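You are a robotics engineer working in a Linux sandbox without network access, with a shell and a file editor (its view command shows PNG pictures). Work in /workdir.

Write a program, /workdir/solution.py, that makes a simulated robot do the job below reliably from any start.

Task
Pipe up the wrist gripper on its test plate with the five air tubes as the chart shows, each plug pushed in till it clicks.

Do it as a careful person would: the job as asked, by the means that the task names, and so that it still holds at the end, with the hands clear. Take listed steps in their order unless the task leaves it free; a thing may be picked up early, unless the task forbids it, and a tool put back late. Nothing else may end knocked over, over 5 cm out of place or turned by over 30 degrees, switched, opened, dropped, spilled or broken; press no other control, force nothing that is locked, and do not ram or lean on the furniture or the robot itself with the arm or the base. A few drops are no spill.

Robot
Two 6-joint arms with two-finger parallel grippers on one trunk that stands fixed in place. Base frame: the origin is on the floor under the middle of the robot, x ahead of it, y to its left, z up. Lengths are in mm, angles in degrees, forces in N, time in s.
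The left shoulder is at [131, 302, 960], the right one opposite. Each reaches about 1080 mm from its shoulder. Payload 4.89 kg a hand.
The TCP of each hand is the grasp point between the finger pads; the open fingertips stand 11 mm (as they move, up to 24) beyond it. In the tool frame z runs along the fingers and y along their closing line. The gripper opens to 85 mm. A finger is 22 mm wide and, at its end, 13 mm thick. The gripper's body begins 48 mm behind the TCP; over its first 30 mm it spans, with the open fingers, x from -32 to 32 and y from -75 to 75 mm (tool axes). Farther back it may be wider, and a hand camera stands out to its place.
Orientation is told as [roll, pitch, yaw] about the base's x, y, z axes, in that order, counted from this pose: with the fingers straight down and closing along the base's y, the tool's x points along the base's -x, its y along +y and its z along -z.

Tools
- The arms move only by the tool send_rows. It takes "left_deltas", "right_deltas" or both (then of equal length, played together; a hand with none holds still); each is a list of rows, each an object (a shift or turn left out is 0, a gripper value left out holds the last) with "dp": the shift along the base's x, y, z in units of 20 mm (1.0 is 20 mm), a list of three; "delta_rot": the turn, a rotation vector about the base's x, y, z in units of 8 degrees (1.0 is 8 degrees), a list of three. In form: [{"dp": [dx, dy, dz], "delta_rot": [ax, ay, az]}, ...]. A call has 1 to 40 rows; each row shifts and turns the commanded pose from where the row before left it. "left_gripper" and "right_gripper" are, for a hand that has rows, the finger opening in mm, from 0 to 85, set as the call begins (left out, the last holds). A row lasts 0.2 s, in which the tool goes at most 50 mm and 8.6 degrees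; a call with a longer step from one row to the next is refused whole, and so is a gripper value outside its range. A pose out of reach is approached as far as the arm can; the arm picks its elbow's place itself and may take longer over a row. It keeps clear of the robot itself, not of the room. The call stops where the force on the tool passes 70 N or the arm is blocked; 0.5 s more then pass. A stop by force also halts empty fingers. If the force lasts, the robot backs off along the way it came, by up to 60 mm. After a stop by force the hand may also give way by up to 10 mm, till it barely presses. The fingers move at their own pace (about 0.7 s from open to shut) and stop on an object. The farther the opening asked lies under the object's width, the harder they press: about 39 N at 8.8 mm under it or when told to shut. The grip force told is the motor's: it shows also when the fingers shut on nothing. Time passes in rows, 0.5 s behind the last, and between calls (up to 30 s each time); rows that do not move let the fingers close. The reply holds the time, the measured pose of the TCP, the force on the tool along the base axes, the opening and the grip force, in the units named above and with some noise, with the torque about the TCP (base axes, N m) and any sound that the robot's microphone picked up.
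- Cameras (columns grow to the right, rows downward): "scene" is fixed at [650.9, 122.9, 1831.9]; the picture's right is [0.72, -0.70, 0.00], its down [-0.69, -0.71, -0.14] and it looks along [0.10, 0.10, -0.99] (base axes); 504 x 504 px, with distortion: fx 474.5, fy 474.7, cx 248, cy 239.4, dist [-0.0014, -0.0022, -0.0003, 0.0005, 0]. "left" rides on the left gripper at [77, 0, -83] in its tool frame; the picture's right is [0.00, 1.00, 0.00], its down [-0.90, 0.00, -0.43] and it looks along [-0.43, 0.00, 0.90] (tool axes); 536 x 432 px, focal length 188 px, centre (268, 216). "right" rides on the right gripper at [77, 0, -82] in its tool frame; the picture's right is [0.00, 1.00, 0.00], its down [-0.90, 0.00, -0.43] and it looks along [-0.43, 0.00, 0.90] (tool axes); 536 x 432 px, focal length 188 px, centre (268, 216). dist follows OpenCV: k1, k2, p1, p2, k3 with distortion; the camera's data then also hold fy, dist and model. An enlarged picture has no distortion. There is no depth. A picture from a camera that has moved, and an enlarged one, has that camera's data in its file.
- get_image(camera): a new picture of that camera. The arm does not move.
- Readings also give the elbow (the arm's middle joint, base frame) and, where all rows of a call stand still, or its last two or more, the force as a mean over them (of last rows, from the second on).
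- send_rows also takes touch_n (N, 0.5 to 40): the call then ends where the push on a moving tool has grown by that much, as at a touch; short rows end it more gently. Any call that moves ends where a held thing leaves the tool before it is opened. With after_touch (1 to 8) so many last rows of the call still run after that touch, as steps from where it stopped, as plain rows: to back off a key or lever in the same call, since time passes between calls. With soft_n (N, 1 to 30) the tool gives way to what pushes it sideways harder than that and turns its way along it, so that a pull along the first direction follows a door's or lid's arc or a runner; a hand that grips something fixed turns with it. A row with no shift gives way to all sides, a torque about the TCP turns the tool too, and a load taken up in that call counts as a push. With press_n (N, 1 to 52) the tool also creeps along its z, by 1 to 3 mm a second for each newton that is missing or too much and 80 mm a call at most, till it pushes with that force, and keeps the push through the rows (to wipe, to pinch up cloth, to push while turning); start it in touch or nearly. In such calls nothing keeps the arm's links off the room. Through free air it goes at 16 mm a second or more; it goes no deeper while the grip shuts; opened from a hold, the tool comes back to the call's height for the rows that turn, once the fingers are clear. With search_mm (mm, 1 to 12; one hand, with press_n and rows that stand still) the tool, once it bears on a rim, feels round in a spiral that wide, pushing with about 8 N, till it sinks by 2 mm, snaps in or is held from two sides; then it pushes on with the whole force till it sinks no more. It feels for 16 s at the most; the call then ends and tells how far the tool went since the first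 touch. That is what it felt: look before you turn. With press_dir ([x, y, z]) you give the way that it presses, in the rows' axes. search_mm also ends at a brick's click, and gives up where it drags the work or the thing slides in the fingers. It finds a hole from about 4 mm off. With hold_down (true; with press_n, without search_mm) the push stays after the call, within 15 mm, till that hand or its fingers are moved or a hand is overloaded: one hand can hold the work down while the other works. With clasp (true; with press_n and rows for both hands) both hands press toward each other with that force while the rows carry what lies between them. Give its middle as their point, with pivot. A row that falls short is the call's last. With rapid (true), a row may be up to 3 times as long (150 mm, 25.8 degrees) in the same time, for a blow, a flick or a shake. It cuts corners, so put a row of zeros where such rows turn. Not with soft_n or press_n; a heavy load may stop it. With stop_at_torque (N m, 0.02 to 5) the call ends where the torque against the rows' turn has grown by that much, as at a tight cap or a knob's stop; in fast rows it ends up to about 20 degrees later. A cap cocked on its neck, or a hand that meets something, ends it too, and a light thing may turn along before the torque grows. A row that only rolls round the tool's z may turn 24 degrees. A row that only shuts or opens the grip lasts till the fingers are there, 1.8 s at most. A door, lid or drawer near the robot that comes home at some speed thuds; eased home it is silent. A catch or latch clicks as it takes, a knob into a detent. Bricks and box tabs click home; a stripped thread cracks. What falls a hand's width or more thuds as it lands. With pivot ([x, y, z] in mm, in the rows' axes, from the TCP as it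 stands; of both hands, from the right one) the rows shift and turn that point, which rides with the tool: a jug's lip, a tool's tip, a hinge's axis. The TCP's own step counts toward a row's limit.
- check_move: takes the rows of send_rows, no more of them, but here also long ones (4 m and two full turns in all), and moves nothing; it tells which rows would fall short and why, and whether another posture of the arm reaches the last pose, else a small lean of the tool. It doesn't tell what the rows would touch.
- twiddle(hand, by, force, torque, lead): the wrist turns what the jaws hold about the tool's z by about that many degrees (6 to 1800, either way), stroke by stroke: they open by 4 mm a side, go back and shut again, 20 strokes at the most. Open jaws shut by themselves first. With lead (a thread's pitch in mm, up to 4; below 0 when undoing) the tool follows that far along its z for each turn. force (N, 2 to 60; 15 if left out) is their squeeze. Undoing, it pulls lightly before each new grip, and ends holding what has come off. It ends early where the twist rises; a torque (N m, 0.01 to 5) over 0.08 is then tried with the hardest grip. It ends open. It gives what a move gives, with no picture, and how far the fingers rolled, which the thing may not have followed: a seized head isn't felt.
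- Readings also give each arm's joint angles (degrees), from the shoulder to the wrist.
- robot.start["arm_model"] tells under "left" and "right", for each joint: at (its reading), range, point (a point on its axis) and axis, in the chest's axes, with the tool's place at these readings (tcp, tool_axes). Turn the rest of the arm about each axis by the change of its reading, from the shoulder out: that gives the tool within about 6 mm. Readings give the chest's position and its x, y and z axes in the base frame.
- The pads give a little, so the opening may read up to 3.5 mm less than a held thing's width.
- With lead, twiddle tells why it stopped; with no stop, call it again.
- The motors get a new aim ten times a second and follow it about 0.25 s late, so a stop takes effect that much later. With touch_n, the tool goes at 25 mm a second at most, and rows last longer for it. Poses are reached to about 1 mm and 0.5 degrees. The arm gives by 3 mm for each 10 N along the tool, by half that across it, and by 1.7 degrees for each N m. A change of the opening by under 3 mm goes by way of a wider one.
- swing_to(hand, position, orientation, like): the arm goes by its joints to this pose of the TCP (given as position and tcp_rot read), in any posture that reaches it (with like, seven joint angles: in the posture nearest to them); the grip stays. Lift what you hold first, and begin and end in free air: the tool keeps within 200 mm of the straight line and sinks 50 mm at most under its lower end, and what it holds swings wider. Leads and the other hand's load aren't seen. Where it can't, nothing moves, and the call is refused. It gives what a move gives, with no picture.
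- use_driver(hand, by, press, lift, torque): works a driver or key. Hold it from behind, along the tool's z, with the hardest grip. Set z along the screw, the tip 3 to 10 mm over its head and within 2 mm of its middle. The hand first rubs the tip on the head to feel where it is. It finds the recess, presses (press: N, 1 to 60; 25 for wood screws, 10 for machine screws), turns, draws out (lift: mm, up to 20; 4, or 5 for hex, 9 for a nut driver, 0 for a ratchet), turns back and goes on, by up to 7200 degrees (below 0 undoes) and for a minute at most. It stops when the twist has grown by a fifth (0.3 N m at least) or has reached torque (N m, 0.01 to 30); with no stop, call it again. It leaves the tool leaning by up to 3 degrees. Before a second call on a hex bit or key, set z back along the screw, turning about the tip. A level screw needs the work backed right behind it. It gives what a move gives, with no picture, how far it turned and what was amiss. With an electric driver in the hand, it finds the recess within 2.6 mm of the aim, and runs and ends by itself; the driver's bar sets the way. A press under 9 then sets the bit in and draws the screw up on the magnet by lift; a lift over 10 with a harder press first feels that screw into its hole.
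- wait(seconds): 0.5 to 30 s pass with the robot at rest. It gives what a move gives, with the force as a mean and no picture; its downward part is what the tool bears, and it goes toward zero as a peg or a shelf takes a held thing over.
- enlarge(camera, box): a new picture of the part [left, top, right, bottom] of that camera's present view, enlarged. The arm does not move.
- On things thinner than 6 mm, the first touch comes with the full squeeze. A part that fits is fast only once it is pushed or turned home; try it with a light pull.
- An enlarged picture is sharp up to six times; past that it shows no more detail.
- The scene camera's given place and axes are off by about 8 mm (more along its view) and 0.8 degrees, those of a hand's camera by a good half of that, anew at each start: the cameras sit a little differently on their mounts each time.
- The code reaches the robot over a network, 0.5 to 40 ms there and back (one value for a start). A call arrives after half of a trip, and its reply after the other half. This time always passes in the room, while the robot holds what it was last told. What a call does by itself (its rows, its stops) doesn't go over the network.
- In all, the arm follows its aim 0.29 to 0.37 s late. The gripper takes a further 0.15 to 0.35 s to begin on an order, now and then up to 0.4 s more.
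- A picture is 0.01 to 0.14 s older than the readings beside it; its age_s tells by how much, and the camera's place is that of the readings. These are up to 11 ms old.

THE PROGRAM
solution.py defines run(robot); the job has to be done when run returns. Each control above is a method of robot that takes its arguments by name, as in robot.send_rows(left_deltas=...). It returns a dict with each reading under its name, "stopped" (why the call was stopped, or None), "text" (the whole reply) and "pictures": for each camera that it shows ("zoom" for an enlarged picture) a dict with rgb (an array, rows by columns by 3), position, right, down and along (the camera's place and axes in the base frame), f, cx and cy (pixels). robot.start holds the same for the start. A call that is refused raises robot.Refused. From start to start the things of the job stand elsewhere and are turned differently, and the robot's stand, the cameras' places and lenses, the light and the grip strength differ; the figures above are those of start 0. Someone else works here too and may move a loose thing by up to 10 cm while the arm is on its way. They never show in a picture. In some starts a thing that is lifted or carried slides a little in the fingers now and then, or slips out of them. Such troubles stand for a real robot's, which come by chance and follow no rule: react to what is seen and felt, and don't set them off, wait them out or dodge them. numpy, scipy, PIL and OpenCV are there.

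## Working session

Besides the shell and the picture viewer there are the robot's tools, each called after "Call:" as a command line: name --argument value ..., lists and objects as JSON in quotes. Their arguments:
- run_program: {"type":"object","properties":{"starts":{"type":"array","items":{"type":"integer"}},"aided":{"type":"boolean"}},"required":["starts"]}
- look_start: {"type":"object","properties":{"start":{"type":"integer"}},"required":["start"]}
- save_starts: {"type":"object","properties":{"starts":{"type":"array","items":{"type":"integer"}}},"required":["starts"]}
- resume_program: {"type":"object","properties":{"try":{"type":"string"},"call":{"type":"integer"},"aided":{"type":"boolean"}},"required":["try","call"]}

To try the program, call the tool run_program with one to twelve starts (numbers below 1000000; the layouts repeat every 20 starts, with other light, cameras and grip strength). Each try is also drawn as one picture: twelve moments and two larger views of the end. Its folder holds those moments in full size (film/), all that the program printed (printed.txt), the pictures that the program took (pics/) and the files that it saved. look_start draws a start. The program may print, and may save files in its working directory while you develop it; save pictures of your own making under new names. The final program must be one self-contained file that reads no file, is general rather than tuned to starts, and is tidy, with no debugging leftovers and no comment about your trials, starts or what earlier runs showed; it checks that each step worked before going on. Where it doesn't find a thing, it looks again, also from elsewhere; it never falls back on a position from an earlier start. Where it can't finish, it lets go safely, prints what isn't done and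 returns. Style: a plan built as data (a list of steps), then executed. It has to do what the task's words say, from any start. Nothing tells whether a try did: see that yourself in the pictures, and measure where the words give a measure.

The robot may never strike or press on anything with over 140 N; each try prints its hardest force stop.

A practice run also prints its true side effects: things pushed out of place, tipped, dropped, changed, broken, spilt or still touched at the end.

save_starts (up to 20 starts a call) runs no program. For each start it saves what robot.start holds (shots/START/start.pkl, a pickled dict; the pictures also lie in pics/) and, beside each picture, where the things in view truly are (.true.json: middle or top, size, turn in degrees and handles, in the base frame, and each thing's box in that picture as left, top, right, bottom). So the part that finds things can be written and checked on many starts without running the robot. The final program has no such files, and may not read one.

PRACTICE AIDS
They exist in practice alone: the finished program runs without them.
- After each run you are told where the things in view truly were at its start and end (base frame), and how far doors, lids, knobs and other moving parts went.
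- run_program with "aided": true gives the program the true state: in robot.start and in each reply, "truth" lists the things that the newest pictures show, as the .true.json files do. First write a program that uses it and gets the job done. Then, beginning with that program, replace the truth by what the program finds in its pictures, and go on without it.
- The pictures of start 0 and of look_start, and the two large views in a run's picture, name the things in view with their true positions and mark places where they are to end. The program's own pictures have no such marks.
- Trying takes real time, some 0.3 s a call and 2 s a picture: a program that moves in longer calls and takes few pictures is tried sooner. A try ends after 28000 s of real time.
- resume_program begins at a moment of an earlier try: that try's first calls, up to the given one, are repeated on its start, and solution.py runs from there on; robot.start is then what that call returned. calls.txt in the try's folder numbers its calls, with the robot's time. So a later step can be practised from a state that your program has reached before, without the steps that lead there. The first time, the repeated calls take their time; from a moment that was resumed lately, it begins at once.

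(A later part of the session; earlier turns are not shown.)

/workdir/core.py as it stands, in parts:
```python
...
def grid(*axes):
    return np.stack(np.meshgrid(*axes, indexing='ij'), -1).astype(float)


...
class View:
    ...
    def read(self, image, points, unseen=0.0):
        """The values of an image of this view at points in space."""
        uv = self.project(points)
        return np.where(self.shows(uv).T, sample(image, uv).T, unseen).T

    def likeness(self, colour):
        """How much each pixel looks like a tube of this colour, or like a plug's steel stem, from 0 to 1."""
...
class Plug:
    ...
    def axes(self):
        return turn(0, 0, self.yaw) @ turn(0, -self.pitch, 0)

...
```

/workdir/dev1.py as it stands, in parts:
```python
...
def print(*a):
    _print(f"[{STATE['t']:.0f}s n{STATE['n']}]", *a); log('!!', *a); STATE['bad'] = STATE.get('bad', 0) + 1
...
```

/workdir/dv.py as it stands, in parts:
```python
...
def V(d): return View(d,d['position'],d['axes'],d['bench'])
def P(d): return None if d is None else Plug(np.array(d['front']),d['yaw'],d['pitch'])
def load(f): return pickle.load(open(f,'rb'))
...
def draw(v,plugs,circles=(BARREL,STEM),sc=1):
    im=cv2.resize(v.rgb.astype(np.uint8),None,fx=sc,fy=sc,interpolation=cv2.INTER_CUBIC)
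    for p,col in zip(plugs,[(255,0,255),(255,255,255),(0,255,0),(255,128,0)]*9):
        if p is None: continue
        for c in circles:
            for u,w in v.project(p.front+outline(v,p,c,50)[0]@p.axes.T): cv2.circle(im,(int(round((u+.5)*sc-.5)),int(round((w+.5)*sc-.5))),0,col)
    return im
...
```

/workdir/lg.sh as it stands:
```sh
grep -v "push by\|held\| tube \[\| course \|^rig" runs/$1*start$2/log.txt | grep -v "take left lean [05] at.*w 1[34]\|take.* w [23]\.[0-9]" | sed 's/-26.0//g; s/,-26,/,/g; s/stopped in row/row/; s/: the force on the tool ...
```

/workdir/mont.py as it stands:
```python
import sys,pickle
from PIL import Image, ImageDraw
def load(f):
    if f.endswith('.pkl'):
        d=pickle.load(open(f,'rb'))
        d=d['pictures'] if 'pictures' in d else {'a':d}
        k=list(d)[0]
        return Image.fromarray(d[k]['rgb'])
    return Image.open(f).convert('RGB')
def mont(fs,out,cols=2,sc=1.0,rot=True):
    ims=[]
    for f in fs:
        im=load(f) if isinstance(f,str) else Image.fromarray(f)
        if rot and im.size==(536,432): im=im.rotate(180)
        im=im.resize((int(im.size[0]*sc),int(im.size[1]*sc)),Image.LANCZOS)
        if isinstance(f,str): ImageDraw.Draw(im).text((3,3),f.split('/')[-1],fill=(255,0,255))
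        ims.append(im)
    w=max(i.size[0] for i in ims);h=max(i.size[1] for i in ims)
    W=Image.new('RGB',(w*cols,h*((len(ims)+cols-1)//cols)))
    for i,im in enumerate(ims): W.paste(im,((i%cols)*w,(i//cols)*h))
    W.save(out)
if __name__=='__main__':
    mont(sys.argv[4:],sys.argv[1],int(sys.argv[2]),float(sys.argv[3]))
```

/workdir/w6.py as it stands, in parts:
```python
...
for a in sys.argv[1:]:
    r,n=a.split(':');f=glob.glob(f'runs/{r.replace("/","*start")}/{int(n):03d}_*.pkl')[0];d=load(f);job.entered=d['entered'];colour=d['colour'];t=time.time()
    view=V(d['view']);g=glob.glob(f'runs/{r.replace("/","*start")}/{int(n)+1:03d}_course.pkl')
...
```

Call:
run_program --starts '[108,113,115,121,122,123,125,126,127,129,130,137]' --aided true

```text
start 108: the program ran to its end; ended at 652 s after 404 calls; force stops 0; side effects: none; picture: runs/032_start108/film.png
truly, at the start (base frame, mm): blue air tube middle [924.0, 448.0, 744.0]; blue tube plug middle [1007.0, 469.0, 747.0], turned -78.0 degrees; blue tube plug middle [1015.0, 431.0, 747.0], turned -78.0 degrees; red air tube middle [803.0, 480.0, 743.0]; red tube plug middle [927.0, 504.0, 747.0], turned -88.0 degrees; red tube plug middle [928.0, 466.0, 747.0], turned -88.0 degrees; yellow air tube middle [783.0, 354.0, 743.0]; yellow tube plug middle [899.0, 401.0, 747.0], turned -76.0 degrees; yellow tube plug middle [908.0, 365.0, 747.0], turned -76.0 degrees; green air tube middle [864.0, 11.0, 743.0]; green tube plug middle [996.0, 17.0, 747.0], turned -104.0 degrees; green tube plug middle [987.0, -19.0, 747.0], turned -104.0 degrees; black air tube middle [805.0, -163.0, 743.0]; black tube plug middle [922.0, -95.0, 747.0], turned -68.0 degrees; black tube plug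 middle [937.0, -130.0, 747.0], turned -68.0 degrees
truly, at the end (base frame, mm): blue air tube middle [813.0, 257.0, 823.0]; blue tube plug middle [892.0, 228.0, 840.0], turned -91.0 degrees; blue tube plug middle [892.0, 286.0, 840.0], turned -90.0 degrees; red air tube middle [778.0, 202.0, 780.0]; red tube plug middle [892.0, 190.0, 840.0], turned -90.0 degrees; red tube plug middle [808.0, 134.0, 773.0], turned -90.0 degrees; yellow air tube middle [756.0, 168.0, 775.0]; yellow tube plug middle [892.0, 152.0, 840.0], turned -90.0 degrees; yellow tube plug middle [808.0, 92.0, 773.0], turned -90.0 degrees; green air tube middle [747.0, 126.0, 776.0]; green tube plug middle [808.0, 226.0, 773.0], turned -90.0 degrees; green tube plug middle [892.0, 114.0, 840.0], turned -90.0 degrees; black air tube middle [739.0, 143.0, 776.0]; black tube plug middle [808.0, 268.0, 773.0], turned -90.0 degrees; black tube plug middle [892.0, 76.0, 840.0], turned -90.0 degrees; star knob middle [745.0, -380.0, 887.0], turned -90.0 degrees
clicked 10 heard 10 real 951 cpu 50

start 113: the program ran to its end; ended at 717 s after 467 calls; force stops 0; side effects: none; picture: runs/032_start113/film.png
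truly, at the start (base frame, mm): blue air tube middle [705.0, 525.0, 745.0]; blue tube plug middle [788.0, 558.0, 747.0], turned -80.0 degrees; blue tube plug middle [798.0, 519.0, 747.0], turned -83.0 degrees; red air tube middle [796.0, 512.0, 743.0]; red tube plug middle [916.0, 476.0, 747.0], turned -116.0 degrees; red tube plug middle [900.0, 441.0, 747.0], turned -116.0 degrees; yellow air tube middle [635.0, 281.0, 742.0]; yellow tube plug middle [757.0, 313.0, 747.0], turned -84.0 degrees; yellow tube plug middle [761.0, 275.0, 747.0], turned -84.0 degrees; green air tube middle [872.0, -36.0, 743.0]; green tube plug middle [999.0, -9.0, 747.0], turned -90.0 degrees; green tube plug middle [1002.0, -47.0, 747.0], turned -86.0 degrees; black air tube middle [803.0, -46.0, 744.0]; black tube plug middle [936.0, -73.0, 747.0], turned -109.0 degrees; black tube plug middle [923.0, -108.0, 747.0], turned -104.0 degrees; star knob middle [745.0, -380.0, 887.0], turned -90.0 degrees
truly, at the end (base frame, mm): blue air tube middle [806.0, 251.0, 822.0]; blue tube plug middle [892.0, 286.0, 840.0], turned -90.0 degrees; blue tube plug middle [892.0, 228.0, 840.0], turned -91.0 degrees; red air tube middle [769.0, 203.0, 778.0]; red tube plug middle [892.0, 190.0, 840.0], turned -90.0 degrees; red tube plug middle [808.0, 134.0, 773.0], turned -90.0 degrees; yellow air tube middle [755.0, 167.0, 775.0]; yellow tube plug middle [892.0, 152.0, 840.0], turned -90.0 degrees; yellow tube plug middle [808.0, 92.0, 773.0], turned -90.0 degrees; green air tube middle [743.0, 131.0, 776.0]; green tube plug middle [808.0, 226.0, 773.0], turned -90.0 degrees; green tube plug middle [892.0, 114.0, 840.0], turned -90.0 degrees; black air tube middle [738.0, 143.0, 776.0];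 black tube plug middle [808.0, 268.0, 773.0], turned -90.0 degrees; black tube plug middle [892.0, 76.0, 840.0], turned -90.0 degrees; star knob middle [745.0, -380.0, 887.0], turned -90.0 degrees
[575s n47] Taking the blue tube: the fingers met something on the way down.
clicked 10 heard 10 real 1082 cpu 50

start 115: the program ran to its end; ended at 779 s after 491 calls; force stops 0; side effects: none; picture: runs/032_start115/film.png
truly, at the start (base frame, mm): blue air tube middle [844.0, 547.0, 743.0]; blue tube plug middle [935.0, 545.0, 747.0], turned -103.0 degrees; blue tube plug middle [927.0, 508.0, 747.0], turned -103.0 degrees; red air tube middle [891.0, 489.0, 743.0]; red tube plug middle [1000.0, 425.0, 747.0], turned -129.0 degrees; red tube plug middle [976.0, 396.0, 747.0], turned -130.0 degrees; yellow air tube middle [690.0, 424.0, 743.0]; yellow tube plug middle [809.0, 382.0, 747.0], turned -118.0 degrees; yellow tube plug middle [790.0, 348.0, 747.0], turned -118.0 degrees; green air tube middle [740.0, -31.0, 743.0]; green tube plug middle [864.0, -2.0, 747.0], turned -94.0 degrees; green tube plug middle [873.0, -39.0, 747.0], turned -83.0 degrees; black air tube middle [682.0, -50.0, 744.0]; black tube plug middle [820.0, -88.0, 747.0], turned -114.0 degrees; black tube plug middle [784.0, -129.0, 747.0], turned -110.0 degrees; white element middle [725.0, -265.0, 776.0], turned -90.0 degrees
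truly, at the end (base frame, mm): blue air tube middle [811.0, 255.0, 828.0]; blue tube plug middle [892.0, 228.0, 840.0], turned -88.0 degrees; blue tube plug middle [892.0, 286.0, 840.0], turned -90.0 degrees; red air tube middle [755.0, 199.0, 773.0]; red tube plug middle [892.0, 190.0, 840.0], turned -90.0 degrees; red tube plug middle [808.0, 134.0, 773.0], turned 90.0 degrees; yellow air tube middle [770.0, 184.0, 773.0]; yellow tube plug middle [892.0, 152.0, 840.0], turned -90.0 degrees; yellow tube plug middle [808.0, 92.0, 773.0], turned -91.0 degrees; green air tube middle [744.0, 131.0, 776.0]; green tube plug middle [808.0, 226.0, 773.0], turned -90.0 degrees; green tube plug middle [892.0, 114.0, 840.0], turned -90.0 degrees; black air tube middle [739.0, 143.0, 776.0]; black tube plug middle [808.0, 268.0, 773.0], turned -90.0 degrees; black tube plug middle [892.0, 76.0, 840.0], turned -90.0 degrees; star knob middle [745.0, -380.0, 887.0], turned -90.0 degrees
[491s n40] The green tube to C: the plug has turned too far in the fingers.
clicked 10 heard 10 real 1242 cpu 59

start 121: the program ran to its end; ended at 646 s after 418 calls; force stops 0; side effects: none; picture: runs/032_start121/film.png
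truly, at the start (base frame, mm): blue air tube middle [913.0, 428.0, 743.0]; blue tube plug middle [1003.0, 436.0, 747.0], turned -97.0 degrees; blue tube plug middle [999.0, 398.0, 747.0], turned -97.0 degrees; red air tube middle [773.0, 419.0, 743.0]; red tube plug middle [888.0, 472.0, 747.0], turned -73.0 degrees; red tube plug middle [897.0, 435.0, 747.0], turned -82.0 degrees; yellow air tube middle [763.0, 366.0, 744.0]; yellow tube plug middle [887.0, 379.0, 747.0], turned -88.0 degrees; yellow tube plug middle [887.0, 352.0, 747.0], turned -90.0 degrees; green air tube middle [658.0, 48.0, 744.0]; green tube plug middle [777.0, -8.0, 747.0], turned -124.0 degrees; green tube plug middle [755.0, -36.0, 747.0], turned -122.0 degrees; black air tube middle [714.0, -4.0, 743.0]; black tube plug middle [835.0, -68.0, 747.0], turned -128.0 degrees; black tube plug middle [810.0, -96.0, 747.0], turned -120.0 degrees
truly, at the end (base frame, mm): blue air tube middle [811.0, 253.0, 825.0]; blue tube plug middle [892.0, 228.0, 840.0], turned -90.0 degrees; blue tube plug middle [892.0, 286.0, 840.0], turned -90.0 degrees; red air tube middle [772.0, 210.0, 770.0]; red tube plug middle [892.0, 190.0, 840.0], turned -90.0 degrees; red tube plug middle [808.0, 134.0, 773.0], turned -90.0 degrees; yellow air tube middle [755.0, 168.0, 776.0]; yellow tube plug middle [892.0, 152.0, 840.0], turned -90.0 degrees; yellow tube plug middle [808.0, 92.0, 773.0], turned -90.0 degrees; green air tube middle [744.0, 130.0, 777.0]; green tube plug middle [805.0, 226.0, 774.0], turned -91.0 degrees; green tube plug middle [892.0, 114.0, 840.0], turned -90.0 degrees; black air tube middle [739.0, 142.0, 775.0]; black tube plug middle [808.0, 268.0, 773.0], turned -90.0 degrees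; black tube plug middle [892.0, 76.0, 840.0], turned -90.0 degrees; star knob middle [745.0, -380.0, 887.0], turned -90.0 degrees
[317s n26] Taking the green tube: the fingers shut to 6.0 mm.
clicked 10 heard 10 real 962 cpu 52

start 122: the program ran to its end; ended at 708 s after 478 calls; force stops 0; side effects: none; picture: runs/032_start122/film.png
truly, at the start (base frame, mm): blue air tube middle [689.0, 492.0, 743.0]; blue tube plug middle [765.0, 541.0, 747.0], turned -69.0 degrees; blue tube plug middle [778.0, 505.0, 747.0], turned -69.0 degrees; red air tube middle [836.0, 453.0, 743.0]; red tube plug middle [958.0, 483.0, 747.0], turned -85.0 degrees; red tube plug middle [961.0, 446.0, 747.0], turned -85.0 degrees; yellow air tube middle [762.0, 380.0, 743.0]; yellow tube plug middle [886.0, 401.0, 747.0], turned -89.0 degrees; yellow tube plug middle [886.0, 363.0, 747.0], turned -89.0 degrees; green air tube middle [857.0, -47.0, 743.0]; green tube plug middle [983.0, -13.0, 747.0], turned -83.0 degrees; green tube plug middle [988.0, -50.0, 747.0], turned -83.0 degrees; black air tube middle [708.0, -112.0, 743.0]; black tube plug middle [840.0, -86.0, 747.0], turned -88.0 degrees; black tube plug middle [844.0, -116.0, 747.0], turned -84.0 degrees; star knob middle [745.0, -380.0, 887.0], turned -90.0 degrees
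truly, at the end (base frame, mm): blue air tube middle [811.0, 254.0, 825.0]; blue tube plug middle [892.0, 228.0, 840.0], turned -90.0 degrees; blue tube plug middle [892.0, 286.0, 840.0], turned -90.0 degrees; red air tube middle [776.0, 203.0, 778.0]; red tube plug middle [892.0, 190.0, 840.0], turned -90.0 degrees; red tube plug middle [808.0, 134.0, 773.0], turned -90.0 degrees; yellow air tube middle [756.0, 169.0, 775.0]; yellow tube plug middle [892.0, 152.0, 840.0], turned -90.0 degrees; yellow tube plug middle [808.0, 92.0, 773.0], turned -90.0 degrees; green air tube middle [744.0, 132.0, 776.0]; green tube plug middle [808.0, 226.0, 773.0], turned -90.0 degrees; green tube plug middle [892.0, 114.0, 840.0], turned -90.0 degrees; black air tube middle [739.0, 143.0, 775.0]; black tube plug middle [808.0, 268.0, 773.0], turned -90.0 degrees; black tube plug middle [892.0, 76.0, 840.0], turned -90.0 degrees; star knob middle [745.0, -380.0, 887.0], turned -90.0 degrees
[493s n37] Taking the black tube: the fingers met something on the way down.
clicked 10 heard 10 real 1058 cpu 58

start 123: the program ran to its end; ended at 690 s after 465 calls; force stops 0; side effects: none; picture: runs/032_start123/film.png
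truly, at the start (base frame, mm): blue air tube middle [882.0, 494.0, 743.0]; blue tube plug middle [969.0, 469.0, 747.0], turned -118.0 degrees; blue tube plug middle [951.0, 436.0, 747.0], turned -118.0 degrees; red air tube middle [844.0, 409.0, 743.0]; red tube plug middle [959.0, 388.0, 747.0], turned -92.0 degrees; red tube plug middle [958.0, 350.0, 747.0], turned -92.0 degrees; yellow air tube middle [708.0, 354.0, 743.0]; yellow tube plug middle [828.0, 393.0, 747.0], turned -80.0 degrees; yellow tube plug middle [834.0, 355.0, 747.0], turned -80.0 degrees; green air tube middle [682.0, -86.0, 743.0]; green tube plug middle [783.0, -4.0, 747.0], turned -59.0 degrees; green tube plug middle [803.0, -37.0, 747.0], turned -59.0 degrees; black air tube middle [806.0, -193.0, 743.0]; black tube plug middle [910.0, -114.0, 747.0], turned -62.0 degrees; black tube plug middle [928.0, -148.0, 747.0], turned -62.0 degrees; white element middle [725.0, -265.0, 776.0], turned -90.0 degrees
truly, at the end (base frame, mm): blue air tube middle [811.0, 252.0, 826.0]; blue tube plug middle [892.0, 228.0, 840.0], turned -90.0 degrees; blue tube plug middle [892.0, 286.0, 840.0], turned -90.0 degrees; red air tube middle [767.0, 222.0, 776.0]; red tube plug middle [892.0, 190.0, 840.0], turned -90.0 degrees; red tube plug middle [808.0, 134.0, 773.0], turned -90.0 degrees; yellow air tube middle [751.0, 162.0, 775.0]; yellow tube plug middle [892.0, 152.0, 840.0], turned -90.0 degrees; yellow tube plug middle [808.0, 92.0, 773.0], turned -90.0 degrees; green air tube middle [743.0, 132.0, 776.0]; green tube plug middle [808.0, 226.0, 773.0], turned -90.0 degrees; green tube plug middle [892.0, 114.0, 840.0], turned -90.0 degrees; black air tube middle [736.0, 147.0, 775.0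]; black tube plug middle [808.0, 268.0, 773.0], turned -90.0 degrees; black tube plug middle [892.0, 76.0, 840.0], turned -90.0 degrees; star knob middle [745.0, -380.0, 887.0], turned -90.0 degrees
[624s n52] Taking the blue tube: the fingers shut to 0.1 mm.
clicked 10 heard 10 real 1077 cpu 43

start 125: the program ran to its end; ended at 724 s after 468 calls; force stops 0; side effects: none; picture: runs/032_start125/film.png
truly, at the start (base frame, mm): blue air tube middle [799.0, 549.0, 743.0]; blue tube plug middle [889.0, 561.0, 747.0], turned -95.0 degrees; blue tube plug middle [885.0, 523.0, 747.0], turned -95.0 degrees; red air tube middle [834.0, 391.0, 743.0]; red tube plug middle [959.0, 405.0, 747.0], turned -93.0 degrees; red tube plug middle [957.0, 367.0, 747.0], turned -93.0 degrees; yellow air tube middle [699.0, 327.0, 743.0]; yellow tube plug middle [808.0, 389.0, 747.0], turned -67.0 degrees; yellow tube plug middle [822.0, 354.0, 747.0], turned -69.0 degrees; green air tube middle [665.0, 33.0, 743.0]; green tube plug middle [794.0, 14.0, 747.0], turned -107.0 degrees; green tube plug middle [783.0, -23.0, 747.0], turned -107.0 degrees; black air tube middle [877.0, -166.0, 743.0]; black tube plug middle [994.0, -98.0, 747.0], turned -68.0 degrees; black tube plug middle [1009.0, -133.0, 747.0], turned -68.0 degrees; white element middle [725.0, -265.0, 776.0], turned -90.0 degrees
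truly, at the end (base frame, mm): blue air tube middle [811.0, 253.0, 826.0]; blue tube plug middle [892.0, 228.0, 840.0], turned -90.0 degrees; blue tube plug middle [892.0, 286.0, 840.0], turned -90.0 degrees; red air tube middle [761.0, 198.0, 775.0]; red tube plug middle [892.0, 190.0, 840.0], turned -90.0 degrees; red tube plug middle [808.0, 134.0, 773.0], turned -90.0 degrees; yellow air tube middle [747.0, 156.0, 776.0]; yellow tube plug middle [892.0, 152.0, 840.0], turned -90.0 degrees; yellow tube plug middle [808.0, 92.0, 773.0], turned -90.0 degrees; green air tube middle [745.0, 129.0, 777.0]; green tube plug middle [808.0, 226.0, 773.0], turned -90.0 degrees; green tube plug middle [892.0, 114.0, 840.0], turned -90.0 degrees; black air tube middle [738.0, 143.0, 776.0]; black tube plug middle [808.0, 268.0, 773.0], turned -90.0 degrees; black tube plug middle [892.0, 76.0, 840.0], turned -90.0 degrees; star knob middle [745.0, -380.0, 887.0], turned -90.0 degrees
clicked 10 heard 10 real 1133 cpu 58

start 126: the program ran to its end; ended at 654 s after 408 calls; force stops 0; side effects: none; picture: runs/032_start126/film.png
truly, at the start (base frame, mm): blue air tube middle [885.0, 565.0, 743.0]; blue tube plug middle [975.0, 577.0, 747.0], turned -95.0 degrees; blue tube plug middle [972.0, 539.0, 747.0], turned -95.0 degrees; red air tube middle [855.0, 511.0, 743.0]; red tube plug middle [977.0, 478.0, 747.0], turned -114.0 degrees; red tube plug middle [961.0, 443.0, 747.0], turned -114.0 degrees; yellow air tube middle [718.0, 415.0, 743.0]; yellow tube plug middle [841.0, 442.0, 747.0], turned -86.0 degrees; yellow tube plug middle [843.0, 404.0, 747.0], turned -86.0 degrees; green air tube middle [635.0, 178.0, 742.0]; green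 tube plug middle [762.0, 148.0, 747.0], turned -112.0 degrees; green tube plug middle [748.0, 112.0, 747.0], turned -112.0 degrees; black air tube middle [895.0, -92.0, 743.0]; black tube plug middle [1015.0, -29.0, 747.0], turned -70.0 degrees; black tube plug middle [1028.0, -64.0, 747.0], turned -70.0 degrees
truly, at the end (base frame, mm): blue air tube middle [811.0, 302.0, 825.0]; blue tube plug middle [892.0, 278.0, 840.0], turned -90.0 degrees; blue tube plug middle [892.0, 336.0, 840.0], turned -90.0 degrees; red air tube middle [767.0, 253.0, 777.0]; red tube plug middle [892.0, 240.0, 840.0], turned -90.0 degrees; red tube plug middle [808.0, 184.0, 773.0], turned -90.0 degrees; yellow air tube middle [756.0, 219.0, 776.0]; yellow tube plug middle [892.0, 202.0, 840.0], turned -90.0 degrees; yellow tube plug middle [808.0, 142.0, 773.0], turned -90.0 degrees; green air tube middle [745.0, 179.0, 777.0]; green tube plug middle [808.0, 276.0, 773.0], turned -90.0 degrees; green tube plug middle [892.0, 164.0, 840.0], turned -90.0 degrees; black air tube middle [739.0, 193.0, 776.0]; black tube plug middle [808.0, 318.0, 773.0], turned -90.0 degrees; black tube plug middle [892.0, 126.0, 840.0], turned -90.0 degrees; star knob middle [745.0, -330.0, 887.0], turned -90.0 degrees
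clicked 10 heard 10 real 915 cpu 43

start 127: the program ran to its end; ended at 647 s after 411 calls; force stops 0; side effects: none; picture: runs/032_start127/film.png
truly, at the start (base frame, mm): blue air tube middle [750.0, 544.0, 743.0]; blue tube plug middle [838.0, 564.0, 747.0], turned -89.0 degrees; blue tube plug middle [839.0, 526.0, 747.0], turned -89.0 degrees; red air tube middle [861.0, 418.0, 743.0]; red tube plug middle [970.0, 394.0, 747.0], turned -88.0 degrees; red tube plug middle [971.0, 356.0, 747.0], turned -88.0 degrees; yellow air tube middle [761.0, 387.0, 743.0]; yellow tube plug middle [886.0, 390.0, 747.0], turned -97.0 degrees; yellow tube plug middle [882.0, 352.0, 747.0], turned -97.0 degrees; green air tube middle [827.0, -34.0, 743.0]; green tube plug middle [953.0, 0.0, 747.0], turned -83.0 degrees; green tube plug middle [958.0, -38.0, 747.0], turned -83.0 degrees; black air tube middle [755.0, -195.0, 743.0]; black tube plug middle [861.0, -114.0, 747.0], turned -54.0 degrees; black tube plug middle [883.0, -145.0, 747.0], turned -54.0 degrees; white element middle [725.0, -265.0, 776.0], turned -90.0 degrees
truly, at the end (base frame, mm): blue air tube middle [811.0, 253.0, 826.0]; blue tube plug middle [892.0, 228.0, 840.0], turned -90.0 degrees; blue tube plug middle [892.0, 286.0, 840.0], turned -90.0 degrees; red air tube middle [780.0, 229.0, 775.0]; red tube plug middle [892.0, 190.0, 840.0], turned -90.0 degrees; red tube plug middle [808.0, 134.0, 773.0], turned -90.0 degrees; yellow air tube middle [754.0, 166.0, 775.0]; yellow tube plug middle [892.0, 152.0, 840.0], turned -90.0 degrees; yellow tube plug middle [808.0, 92.0, 773.0], turned -90.0 degrees; green air tube middle [744.0, 130.0, 776.0]; green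 tube plug middle [808.0, 226.0, 773.0], turned -90.0 degrees; green tube plug middle [892.0, 114.0, 840.0], turned -90.0 degrees; black air tube middle [738.0, 148.0, 776.0]; black tube plug middle [808.0, 268.0, 773.0], turned -90.0 degrees; black tube plug middle [892.0, 76.0, 840.0], turned -90.0 degrees; white element middle [725.0, -265.0, 776.0], turned -90.0 degrees
clicked 10 heard 10 real 992 cpu 48

start 129: the program ran to its end; ended at 522 s after 356 calls; force stops 0; side effects: none; picture: runs/032_start129/film.png
truly, at the start (base frame, mm): blue air tube middle [886.0, 549.0, 743.0]; blue tube plug middle [976.0, 534.0, 747.0], turned -111.0 degrees; blue tube plug middle [962.0, 499.0, 747.0], turned -111.0 degrees; red air tube middle [746.0, 460.0, 743.0]; red tube plug middle [871.0, 471.0, 747.0], turned -94.0 degrees; red tube plug middle [868.0, 433.0, 747.0], turned -94.0 degrees; yellow air tube middle [674.0, 319.0, 743.0]; yellow tube plug middle [774.0, 395.0, 747.0], turned -61.0 degrees; yellow tube plug middle [792.0, 362.0, 747.0], turned -61.0 degrees; green air tube middle [664.0, -35.0, 744.0]; green tube plug middle [791.0, -5.0, 747.0], turned -85.0 degrees; green tube plug middle [794.0, -42.0, 747.0], turned -85.0 degrees; black air tube middle [814.0, -49.0, 743.0]; black tube plug middle [949.0, -35.0, 747.0], turned -92.0 degrees; black tube plug middle [948.0, -73.0, 747.0], turned -92.0 degrees; star knob middle [745.0, -380.0, 887.0], turned -90.0 degrees
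truly, at the end (base frame, mm): blue air tube middle [811.0, 251.0, 823.0]; blue tube plug middle [892.0, 228.0, 839.0], turned -92.0 degrees; blue tube plug middle [892.0, 286.0, 840.0], turned -90.0 degrees; red air tube middle [769.0, 203.0, 778.0]; red tube plug middle [892.0, 190.0, 840.0], turned -90.0 degrees; red tube plug middle [808.0, 134.0, 773.0], turned -90.0 degrees; yellow air tube middle [756.0, 168.0, 776.0]; yellow tube plug middle [892.0, 152.0, 840.0], turned -90.0 degrees; yellow tube plug middle [808.0, 92.0, 773.0], turned -90.0 degrees; green air tube middle [746.0, 129.0, 777.0]; green tube plug middle [808.0, 226.0, 773.0], turned -90.0 degrees; green tube plug middle [892.0, 114.0, 840.0], turned -90.0 degrees; black air tube middle [739.0, 143.0, 776.0]; black tube plug middle [808.0, 268.0, 773.0], turned -90.0 degrees; black tube plug middle [892.0, 76.0, 840.0], turned -90.0 degrees; star knob middle [745.0, -380.0, 887.0], turned -90.0 degrees
clicked 10 heard 10 real 764 cpu 37

start 130: the program ran to its end; ended at 950 s after 586 calls; force stops 0; side effects: none; picture: runs/032_start130/film.png
truly, at the start (base frame, mm): blue air tube middle [692.0, 520.0, 743.0]; blue tube plug middle [780.0, 543.0, 747.0], turned -87.0 degrees; blue tube plug middle [781.0, 505.0, 747.0], turned -87.0 degrees; red air tube middle [770.0, 451.0, 743.0]; red tube plug middle [892.0, 479.0, 747.0], turned -86.0 degrees; red tube plug middle [895.0, 441.0, 747.0], turned -86.0 degrees; yellow air tube middle [883.0, 350.0, 743.0]; yellow tube plug middle [1001.0, 361.0, 747.0], turned -81.0 degrees; yellow tube plug middle [1007.0, 324.0, 747.0], turned -81.0 degrees; green air tube middle [644.0, 162.0, 743.0]; green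 tube plug middle [766.0, 117.0, 747.0], turned -118.0 degrees; green tube plug middle [748.0, 83.0, 747.0], turned -118.0 degrees; black air tube middle [838.0, -43.0, 743.0]; black tube plug middle [973.0, -58.0, 747.0], turned -105.0 degrees; black tube plug middle [964.0, -95.0, 747.0], turned -105.0 degrees; white element middle [725.0, -265.0, 776.0], turned -90.0 degrees
truly, at the end (base frame, mm): blue air tube middle [811.0, 253.0, 825.0]; blue tube plug middle [892.0, 228.0, 840.0], turned -91.0 degrees; blue tube plug middle [892.0, 286.0, 840.0], turned -90.0 degrees; red air tube middle [758.0, 204.0, 773.0]; red tube plug middle [892.0, 190.0, 840.0], turned -90.0 degrees; red tube plug middle [808.0, 134.0, 773.0], turned -90.0 degrees; yellow air tube middle [764.0, 183.0, 777.0]; yellow tube plug middle [892.0, 152.0, 840.0], turned -90.0 degrees; yellow tube plug middle [808.0, 92.0, 773.0], turned -90.0 degrees; green air tube middle [774.0, 208.0, 783.0]; green tube plug middle [892.0, 114.0, 840.0], turned -90.0 degrees; green tube plug middle [808.0, 226.0, 773.0], turned -90.0 degrees; black air tube middle [738.0, 144.0, 777.0]; black tube plug middle [808.0, 268.0, 773.0], turned -90.0 degrees; black tube plug middle [892.0, 76.0, 840.0], turned -90.0 degrees; star knob middle [745.0, -380.0, 887.0], turned -90.0 degrees
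[292s n20] Taking the yellow tube: the fingers met something on the way down.
clicked 10 heard 10 real 1497 cpu 70

start 137: the program ran to its end; ended at 570 s after 381 calls; force stops 0; side effects: none; picture: runs/032_start137/film.png
truly, at the start (base frame, mm): blue air tube middle [790.0, 505.0, 743.0]; blue tube plug middle [862.0, 551.0, 747.0], turned -59.0 degrees; blue tube plug middle [882.0, 519.0, 747.0], turned -59.0 degrees; red air tube middle [677.0, 478.0, 743.0]; red tube plug middle [802.0, 460.0, 747.0], turned -107.0 degrees; red tube plug middle [790.0, 424.0, 747.0], turned -107.0 degrees; yellow air tube middle [809.0, 394.0, 743.0]; yellow tube plug middle [927.0, 439.0, 747.0], turned -82.0 degrees; yellow tube plug middle [933.0, 401.0, 747.0], turned -82.0 degrees; green air tube middle [846.0, 5.0, 746.0]; green tube plug middle [970.0, -34.0, 747.0], turned -118.0 degrees; green tube plug middle [952.0, -67.0, 747.0], turned -118.0 degrees; black air tube middle [723.0, -52.0, 743.0]; black tube plug middle [851.0, -96.0, 747.0], turned -117.0 degrees; black tube plug middle [834.0, -130.0, 747.0], turned -117.0 degrees; white element middle [725.0, -265.0, 776.0], turned -90.0 degrees
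truly, at the end (base frame, mm): blue air tube middle [812.0, 248.0, 824.0]; blue tube plug middle [892.0, 228.0, 840.0], turned -90.0 degrees; blue tube plug middle [892.0, 286.0, 840.0], turned -90.0 degrees; red air tube middle [765.0, 208.0, 770.0]; red tube plug middle [892.0, 190.0, 840.0], turned -90.0 degrees; red tube plug middle [808.0, 134.0, 773.0], turned -90.0 degrees; yellow air tube middle [752.0, 164.0, 776.0]; yellow tube plug middle [892.0, 152.0, 840.0], turned -90.0 degrees; yellow tube plug middle [808.0, 92.0, 773.0], turned -90.0 degrees; green air tube middle [741.0, 133.0, 777.0]; green tube plug middle [808.0, 226.0, 773.0], turned -90.0 degrees; green tube plug middle [892.0, 114.0, 840.0], turned -90.0 degrees; black air tube middle [738.0, 143.0, 776.0]; black tube plug middle [808.0, 268.0, 773.0], turned -90.0 degrees; black tube plug middle [892.0, 76.0, 840.0], turned -90.0 degrees; star knob middle [745.0, -380.0, 887.0], turned -90.0 degrees
clicked 10 heard 10 real 809 cpu 34
```

```bash
cd /workdir; sed -n '/^green LEFT GRIP/,/^green C/p' runs/032_start121/log.txt | cut -c1-200; grep gaps runs/032_start121/log.txt; grep -c "SNAG" runs/032_start*/log.txt; grep -h "STOP\|heard" runs/032_start*/log.txt | cut -c1-100 | sort | awk '{print $1,$2,$3,$4,$5,$6,$7,$8,$9,$10}' | head -30
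```

```text
green LEFT GRIP t 287.6 call 185
   23 over (-53,-221,-26,y-30,s1.11) (-32,-192,-26,y-30,s1.09) | true (-32,-192,-26,y-34) (-54,-220,-26,y-32)
      covering ['black']
   24 course green 28 -31
   25 course black 64 -27
      pull 1324 black left cost 388 [ -93.6 -157.3  -31. ] -> [-159.9 -268.7] twist 45  plug (12,-265,-26,y10)
   26 tube [ -93.6 -157.3  -31. ] -32 (array([ -93.3, -156.9,  -31. ]), np.float64(-32.499999999999986))
      take left lean 0 at [ -93.3 -156.9   -8.9] err [-0.4  0.3  0.2] w 6.0 slack 1.5
!! Taking the green tube: the fingers shut to 6.0 mm.
   27 over (-33,-191,-26,y-30,s1.12) (-54,-221,-26,y-30,s1.09) | true (-32,-191,-26,y-30) (-54,-221,-26,y-32)
      covering ['black']
   28 course green 28 -31
   29 course black 64 -31
      pull 1323 black right cost 186 [ -43.4 -256.4  -31. ] -> [  59.1 -308.1] twist 48  plug (119,-291,-26,y11)
   30 tube [ -43.4 -256.4  -31. ] -30 (array([ -42.6, -255.1,  -31. ]), np.float64(-30.00000000000003))
      take right lean 0 at [ -42.6 -255.1   -8.9] err [-0.1  0.2  0.5] w 2.5 slack 1.5
   31 over (-53,-232,-26,y-30,s1.16) (-32,-192,-26,y-30,s1.08) | true (-32,-191,-26,y-31) (-54,-231,-26,y-31)
   32 close (-32.2,-191.0,-26.0) y-31 p0.0 | true (-32.1,-191.0,-25.9) y-31 p0.0 crowd 0.019
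      take left lean 0 at [ -45.6 -183.1   -8.5] err [0.2 0.5 0.1] w 13.9 slack 4.8
   33 held (15.5,-0.0,-17.6) y0 p-0.1 | est (15.7,0.2,-16.9) y-0 p-1.1 0.93 | true (16.6,0.0,-17.1) y0 p-0.1 w 13.9
      push by 7.8 to [-26.4  46.1  17.3] F [-2.5  1.   0.3] clicks 4
      push by 11.3 to [-15.1  45.9  16.6] F [-26.    3.7   4.6] clicks 5
green C t 402.6 call 248
   52 gaps {'LEFT OPEN': -0.7, 'LEFT GRIP': 2.6, 'RIGHT GRIP': -0.1, 'RIGHT OPEN': 0.3}
   53 gaps {'AIR': -1.2, 'P': -1.1, 'A': -0.4, 'B': 0.2, 'C': -0.2, 'D': None}
runs/032_start108/log.txt:0
runs/032_start113/log.txt:0
runs/032_start115/log.txt:2
runs/032_start121/log.txt:0
runs/032_start122/log.txt:0
runs/032_start123/log.txt:3
runs/032_start125/log.txt:1
runs/032_start126/log.txt:0
runs/032_start127/log.txt:1
runs/032_start129/log.txt:0
runs/032_start130/log.txt:2
runs/032_start137/log.txt:0
heard: thud        
STOP 218.1 call 134 stopped in row 2 (left hand):
STOP 234.8 call 138 stopped in row 10 (left hand):
STOP 573.6 call 371 stopped in row 5 (left hand):
```

```bash
cd /workdir; cat > t13.py <<'EOF'
from dv import *
ims=[]
for a in sys.argv[1:]:
    r,ns=a.split(':')
    for n in ns.split(','):
        f=glob.glob(f'runs/{r.replace("/","*start")}/{int(n):03d}_*.pkl')[0];d=load(f);tag=f[5:-4]+' '+d['colour']
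        for v in (d.get('views') or [d['view']])[-2:]:
            im=np.ascontiguousarray(draw(V(v),[P(d.get('est'))]));cv2.putText(im,tag,(2,12),0,0.4,(255,0,255));ims.append(im)
mont(ims,'v/a.png',3,1,rot=False)
EOF
python3 t13.py 032/121:33,52 027/41:$(ls runs/027_start41 | grep held | sed -n 5p | cut -c1-3); grep -n "push by 11.3\|push by" runs/027_start41/log.txt | sed -n 9,12p;  grep -h "push by" runs/032_start*/log.txt | awk '$3>9.5{print $3}' | sort -n | head -12 | tr '\n' ' '
```

```text
77:      push by 7.9 to [-24.9  46.   17.5] F [-3.2 -2.   0.9] clicks 4
78:      push by 10.9 to [-14.   46.   17.8] F [-30.9   2.2   4.8] clicks 5
84:      push by 7.5 to [ 58.4 -65.9  88.1] F [-2.9 -1.5  3.3] clicks 5
85:      push by 11.3 to [ 69.7 -66.   88.5] F [-27.4   2.6   3.4] clicks 6
10.3 10.5 10.6 10.6 10.6 10.6 10.7 10.7 10.7 10.7 10.8 10.8 
```

View /workdir/v/a.png

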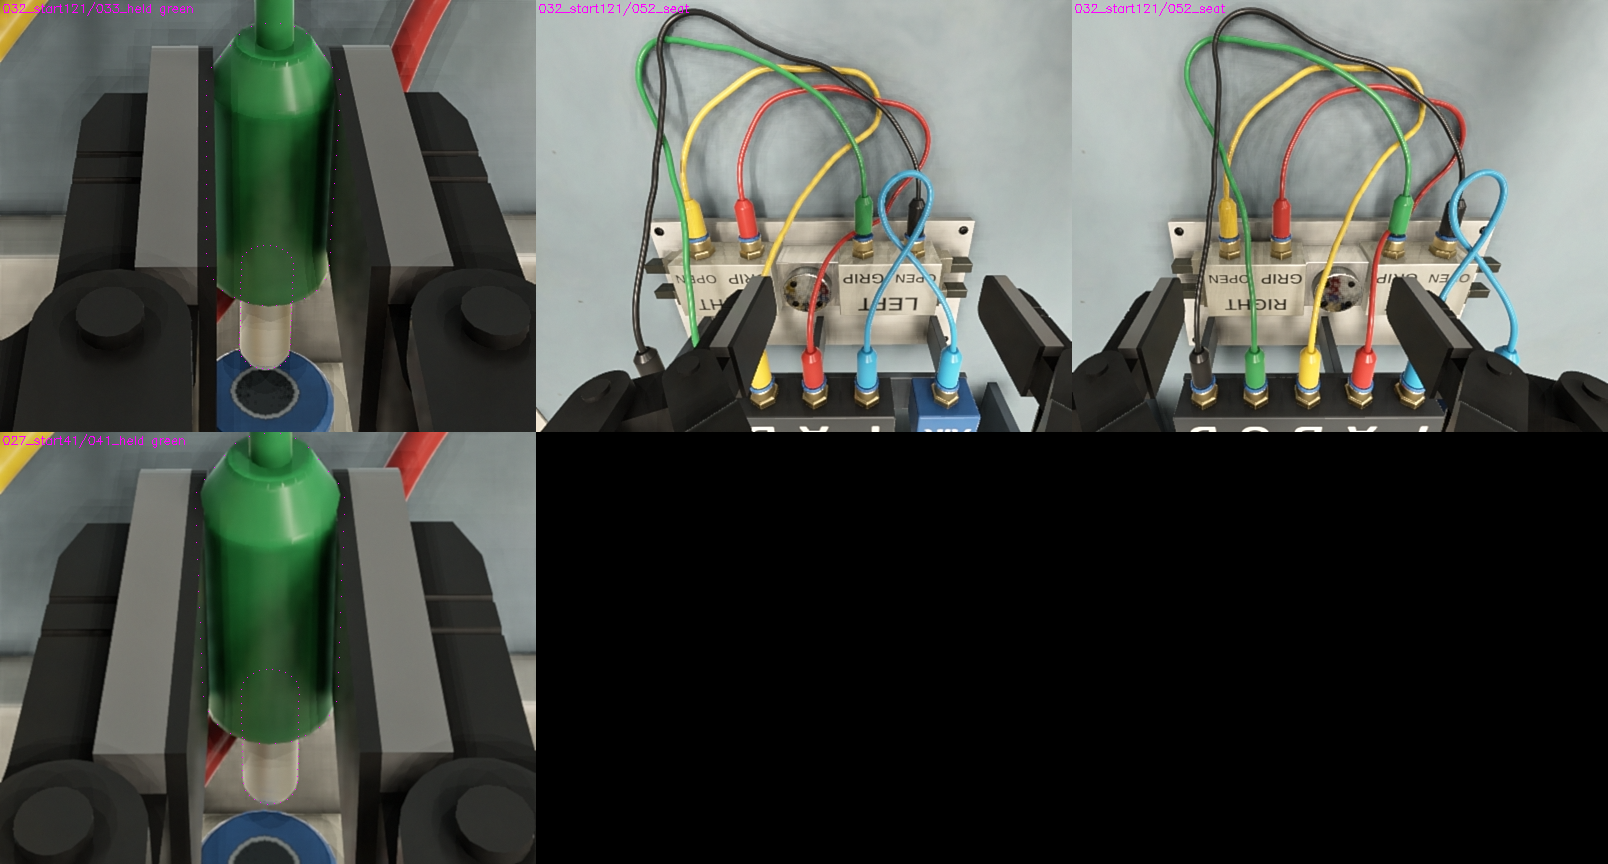

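```bash
cd /workdir; for f in runs/032_start*/log.txt runs/027_start*/log.txt; do echo -n "$(echo $f | cut -c6-17) "; sed -n '/^red A/,/^green/p' $f | grep " over " | head -1 | sed 's/.*true//' | tr '\n' ' '; sed -n '/^red A/,/^green/p' $f | grep -c pull; done; grep -h -B1 -A3 "SNAG" runs/032_start1{23,25,27,30}/log.txt | cut -c1-150 | head -50
```

```text
032_start108  (-51,224,-26,y59) 0
032_start113  (-40,210,-26,y49) 0
032_start115  (-70,259,-22,y58) 0
032_start121  (-92,190,-26,y46) 0
032_start122  (-48,217,-26,y52) 0
032_start123  (-30,195,-26,y62) 0
032_start125  (-94,239,-26,y64) 0
032_start126  (-12,204,-26,y46) 0
032_start127  (-44,224,-26,y75) 0
032_start129  (-45,211,-26,y51) 0
032_start130  (-49,225,-26,y54) 3
032_start137  (-45,213,-26,y51) 0
027_start41/  (-78,190,-26,y48) 0
027_start51/  (-23,148,-26,y35) 0
027_start52/  (-54,218,-26,y53) 0
027_start53/  (-44,212,-26,y50) 0
027_start55/  (-33,147,-26,y-127) 0
027_start56/  (-70,224,-26,y63) 0
027_start58/  (-38,333,-26,y80) 0
027_start59/  (-36,206,-26,y42) 0
027_start60/  (-51,216,-26,y52) 0
027_start64/  (-95,230,-26,y63) 0
027_start68/  (-46,223,-26,y54) 0
027_start88/  (-41,212,-26,y52) 0
   23 held (15.7,-0.0,-17.8) y0 p0.2 | est (15.7,0.2,-17.2) y-0 p-0.9 0.93 | true (16.1,-0.4,-17.7) y0 p0.1 w 14.0
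      SNAG -1
   24 held (15.9,0.0,-17.6) y0 p0.2 | est (15.6,0.1,-17.1) y-0 p-0.8 0.95 | true (16.0,-0.1,-16.9) y0 p0.1 w 14.0
      forced SNAG
   25 held (15.9,0.0,-17.6) y0 p0.2 | est (16.0,0.2,-17.5) y-0 p-0.5 0.93 | true (16.2,0.1,-17.6) y0 p0.1 w 14.0
      push by 6.8 to [-26.5  45.8  17.5] F [-3.6 -0.9  1. ] clicks 4
      push by 10.8 to [-15.7  45.6  17.9] F [-32.3   1.3   6.4] clicks 5
--
   39 held (15.8,-0.0,-17.6) y0 p0.1 | est (16.1,0.1,-17.4) y-0 p-0.5 0.91 | true (16.0,0.3,-17.6) y0 p0.1 w 14.1
      forced SNAG
   40 held (15.9,0.0,-17.4) y0 p0.1 | est (16.0,0.1,-17.3) y-0 p-0.5 0.88 | true (16.1,-0.5,-17.7) y0 p0.1 w 14.1
      push by 6.7 to [-26.5  87.6  17.5] F [-2.9 -1.7  0.9] clicks 6
      push by 10.7 to [-15.8  87.4  17.7] F [-33.    2.4   7. ] clicks 7
--
   39 held (15.8,-0.0,-17.8) y0 p-0.5 | est (15.1,0.3,-17.3) y0 p-1.8 0.89 | true (15.9,0.4,-18.0) y0 p-0.9 w 13.7
      SNAG -1
   40 held (15.6,0.0,-18.0) y0 p-0.5 | est (15.2,0.2,-17.3) y0 p-1.8 0.93 | true (15.9,-0.5,-17.7) y0 p-0.9 w 13.7
      push by 7.4 to [-26.2  45.6  17.6] F [-3.8  1.3 -2.3] clicks 4
      push by 11.0 to [-15.2  45.8  17.7] F [-26.4   1.7   3.9] clicks 5
--
   34 held (14.8,0.0,-17.3) y0 p0.1 | est (14.1,0.2,-16.9) y0 p-0.7 0.95 | true (13.4,-0.3,-17.3) y0 p0.1 w 13.9
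      SNAG -1
   35 held (14.6,0.0,-17.5) y0 p0.1 | est (14.5,0.2,-17.2) y-0 p-0.2 0.87 | true (14.0,-0.5,-17.0) y0 p0.1 w 13.9
      push by 8.0 to [-24.3  88.   17. ] F [-2.7  1.4 -0.2] clicks 6
      push by 11.1 to [-13.2  87.9  17.1] F [-29.6   3.9   4.4] clicks 7
--
   56 held (15.2,0.0,-17.6) y0 p-0.3 | est (14.7,0.1,-16.9) y-0 p-1.6 0.95 | true (14.8,-0.3,-17.4) y0 p-0.7 w 14.3
      forced SNAG
   57 held (15.1,0.0,-17.7) y0 p-0.3 | est (15.1,0.2,-16.7) y0 p-1.8 0.89 | true (15.4,-0.6,-17.4) y0 p-0.7 w 13.8
      push by 7.3 to [-26.1  46.   17. ] F [-2.3  1.3 -1.8] clicks 4
      push by 11.9 to [-14.2  46.   16.9] F [-25.2   2.9   2.4] clicks 5
--
   67 held (15.9,0.0,-17.8) y0 p0.0 | est (16.4,0.2,-17.5) y0 p0.6 0.94 | true (15.2,0.3,-17.1) y0 p0.7 w 13.8
      forced SNAG
   68 held (16.3,0.0,-17.3) y0 p0.0 | est (16.4,0.2,-17.6) y0 p0.6 0.93 | true (15.7,0.4,-17.1) y0 p0.6 w 13.8
      push by 7.6 to [-26.9  87.9  16.8] F [-1.5  1.8 -0.8] clicks 6
      push by 12.2 to [-14.7  87.9  17.1] F [-26.9   3.9   5.7] clicks 7
```

```bash
cd /workdir; cat fin.py; python3 fin.py 032
```

```text
from dv import *
ims=[]
for r in sys.argv[1:]:
  for d in sorted(glob.glob(f'runs/{r}_*')):
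    fs=[f for f in sorted(glob.glob(d+'/*_seat.pkl')) if len(load(f)['ports'])>4]
    if not fs: continue
    x=load(fs[-1]);v=V(x['views'][0])
    im=cv2.resize(np.ascontiguousarray(v.rgb.astype(np.uint8)[::1,::1]),(320,258),interpolation=cv2.INTER_AREA);im=np.ascontiguousarray(im[::-1,::-1]);cv2.putText(im,d[5:],(2,12),0,0.4,(255,0,255));ims.append(im)
mont(ims,'v/a.png',5,1,rot=False)
```

View /workdir/v/a.png

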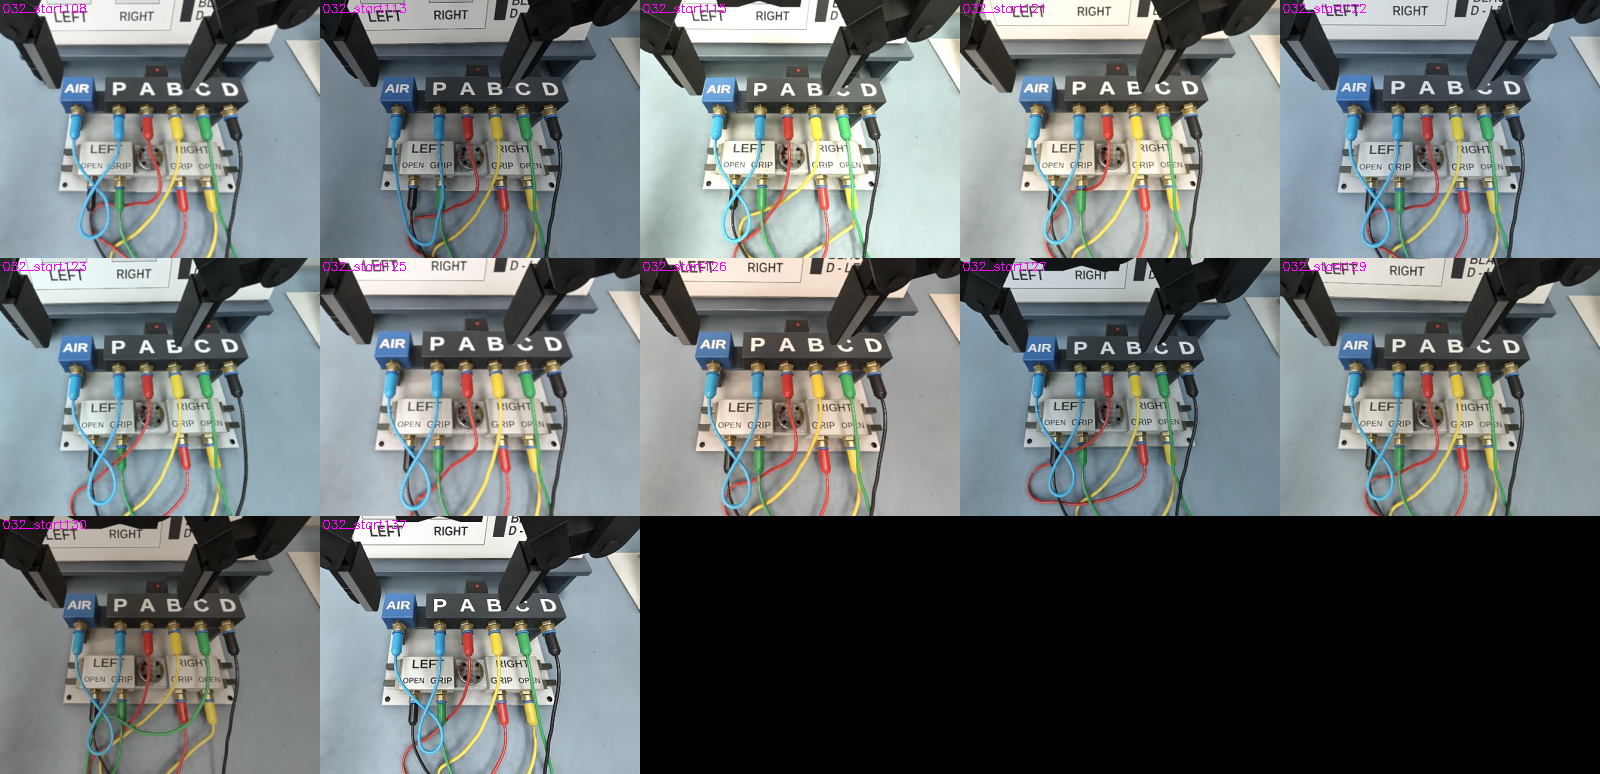

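```bash
cd /workdir; cat > t14.py <<'EOF'
from dv import *
out=[]
for f in sorted(glob.glob('runs/02[57]*/*_held.pkl')+glob.glob('runs/032*/*_held.pkl')):
    d=load(f);view=V(d['view']);plug=P(d['est']);best=(0,)
    for side in (-1, 1):
        strip = grid(np.arange(1, 24), side * np.linspace(3.5, 9, 8), [-5]).reshape(-1, 3)
        for other in ('red', 'yellow', 'green'):
            if other != d['colour']: best=max(best,(view.read(view.likeness(other), plug.front + strip @ plug.axes.T).mean(),side,other))
    out.append((best,f,d['colour']))
out.sort(reverse=True)
for b,f,c in out[:20]: print('%.3f'%b[0],b[1:],f[5:],c)
print(len(out))
ims=[]
for b,f,c in out[:15]:
    im=cv2.resize(load(f)['view']['rgb'][130:,120:420],(200,200));cv2.putText(im,f[5:21]+' %.3f'%b[0],(2,12),0,0.4,(255,0,255));ims.append(im)
mont(ims,'v/a.png',8,1,rot=False)
EOF
python3 t14.py; sh lg.sh 032 115 150 | sed -n '/^green C/,/^black LEFT/p';  grep -A2 "^ *40 held\|^ *39 held" runs/032_start115/log.txt | cut -c1-170
```

```text
0.163 (-1, 'red') 032_start125/039_held.pkl green
0.154 (-1, 'red') 032_start123/023_held.pkl green
0.116 (-1, 'red') 027_start41/041_held.pkl green
0.081 (-1, 'red') 032_start127/034_held.pkl black
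0.074 (-1, 'red') 027_start41/042_held.pkl green
0.074 (-1, 'red') 025_start27/038_held.pkl black
0.044 (-1, 'red') 032_start121/033_held.pkl green
0.029 (-1, 'yellow') 027_start55/010_held.pkl red
0.026 (-1, 'yellow') 025_start48/056_held.pkl blue
0.024 (-1, 'yellow') 032_start126/041_held.pkl blue
0.022 (1, 'yellow') 032_start108/038_held.pkl black
0.020 (-1, 'yellow') 027_start59/029_held.pkl black
0.019 (1, 'yellow') 027_start53/046_held.pkl black
0.017 (1, 'yellow') 025_start25/051_held.pkl black
0.015 (1, 'yellow') 027_start55/037_held.pkl black
0.015 (1, 'yellow') 027_start56/037_held.pkl black
0.014 (1, 'yellow') 025_start48/047_held.pkl black
0.014 (1, 'yellow') 025_start44/036_held.pkl black
0.013 (1, 'yellow') 025_start28/077_held.pkl black
0.012 (1, 'yellow') 032_start121/045_held.pkl black
372
green C t 455.1 call 276
 38 over (-76,-184,y-60,s1.01) | true (-75,-183,y-56)
 39 close (-75.0,-182.8,) y-56 p0.0 | true (-74.7,-182.9,) y-56 p0.0 crowd 0.000
!! The green tube to C: the plug has turned too far in the fingers.
green C t 495.2 call 303
 41 over (-50,-214,y-45,s0.98) | true (-52,-215,y-51)
 42 close (-52.3,-215.4,) y-51 p0.0 | true (-52.2,-215.5,) y-51 p0.0 crowd 0.058
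black LEFT OPEN t 535.7 call 330
   40 held (15.8,0.0,-17.5) y0 p0.1 | est (16.9,-0.3,-17.7) y-0 p4.7 0.75 | true (15.8,-0.0,-16.9) y0 p0.1 w 14.0
!! The green tube to C: the plug has turned too far in the fingers.
green C t 495.2 call 303
```

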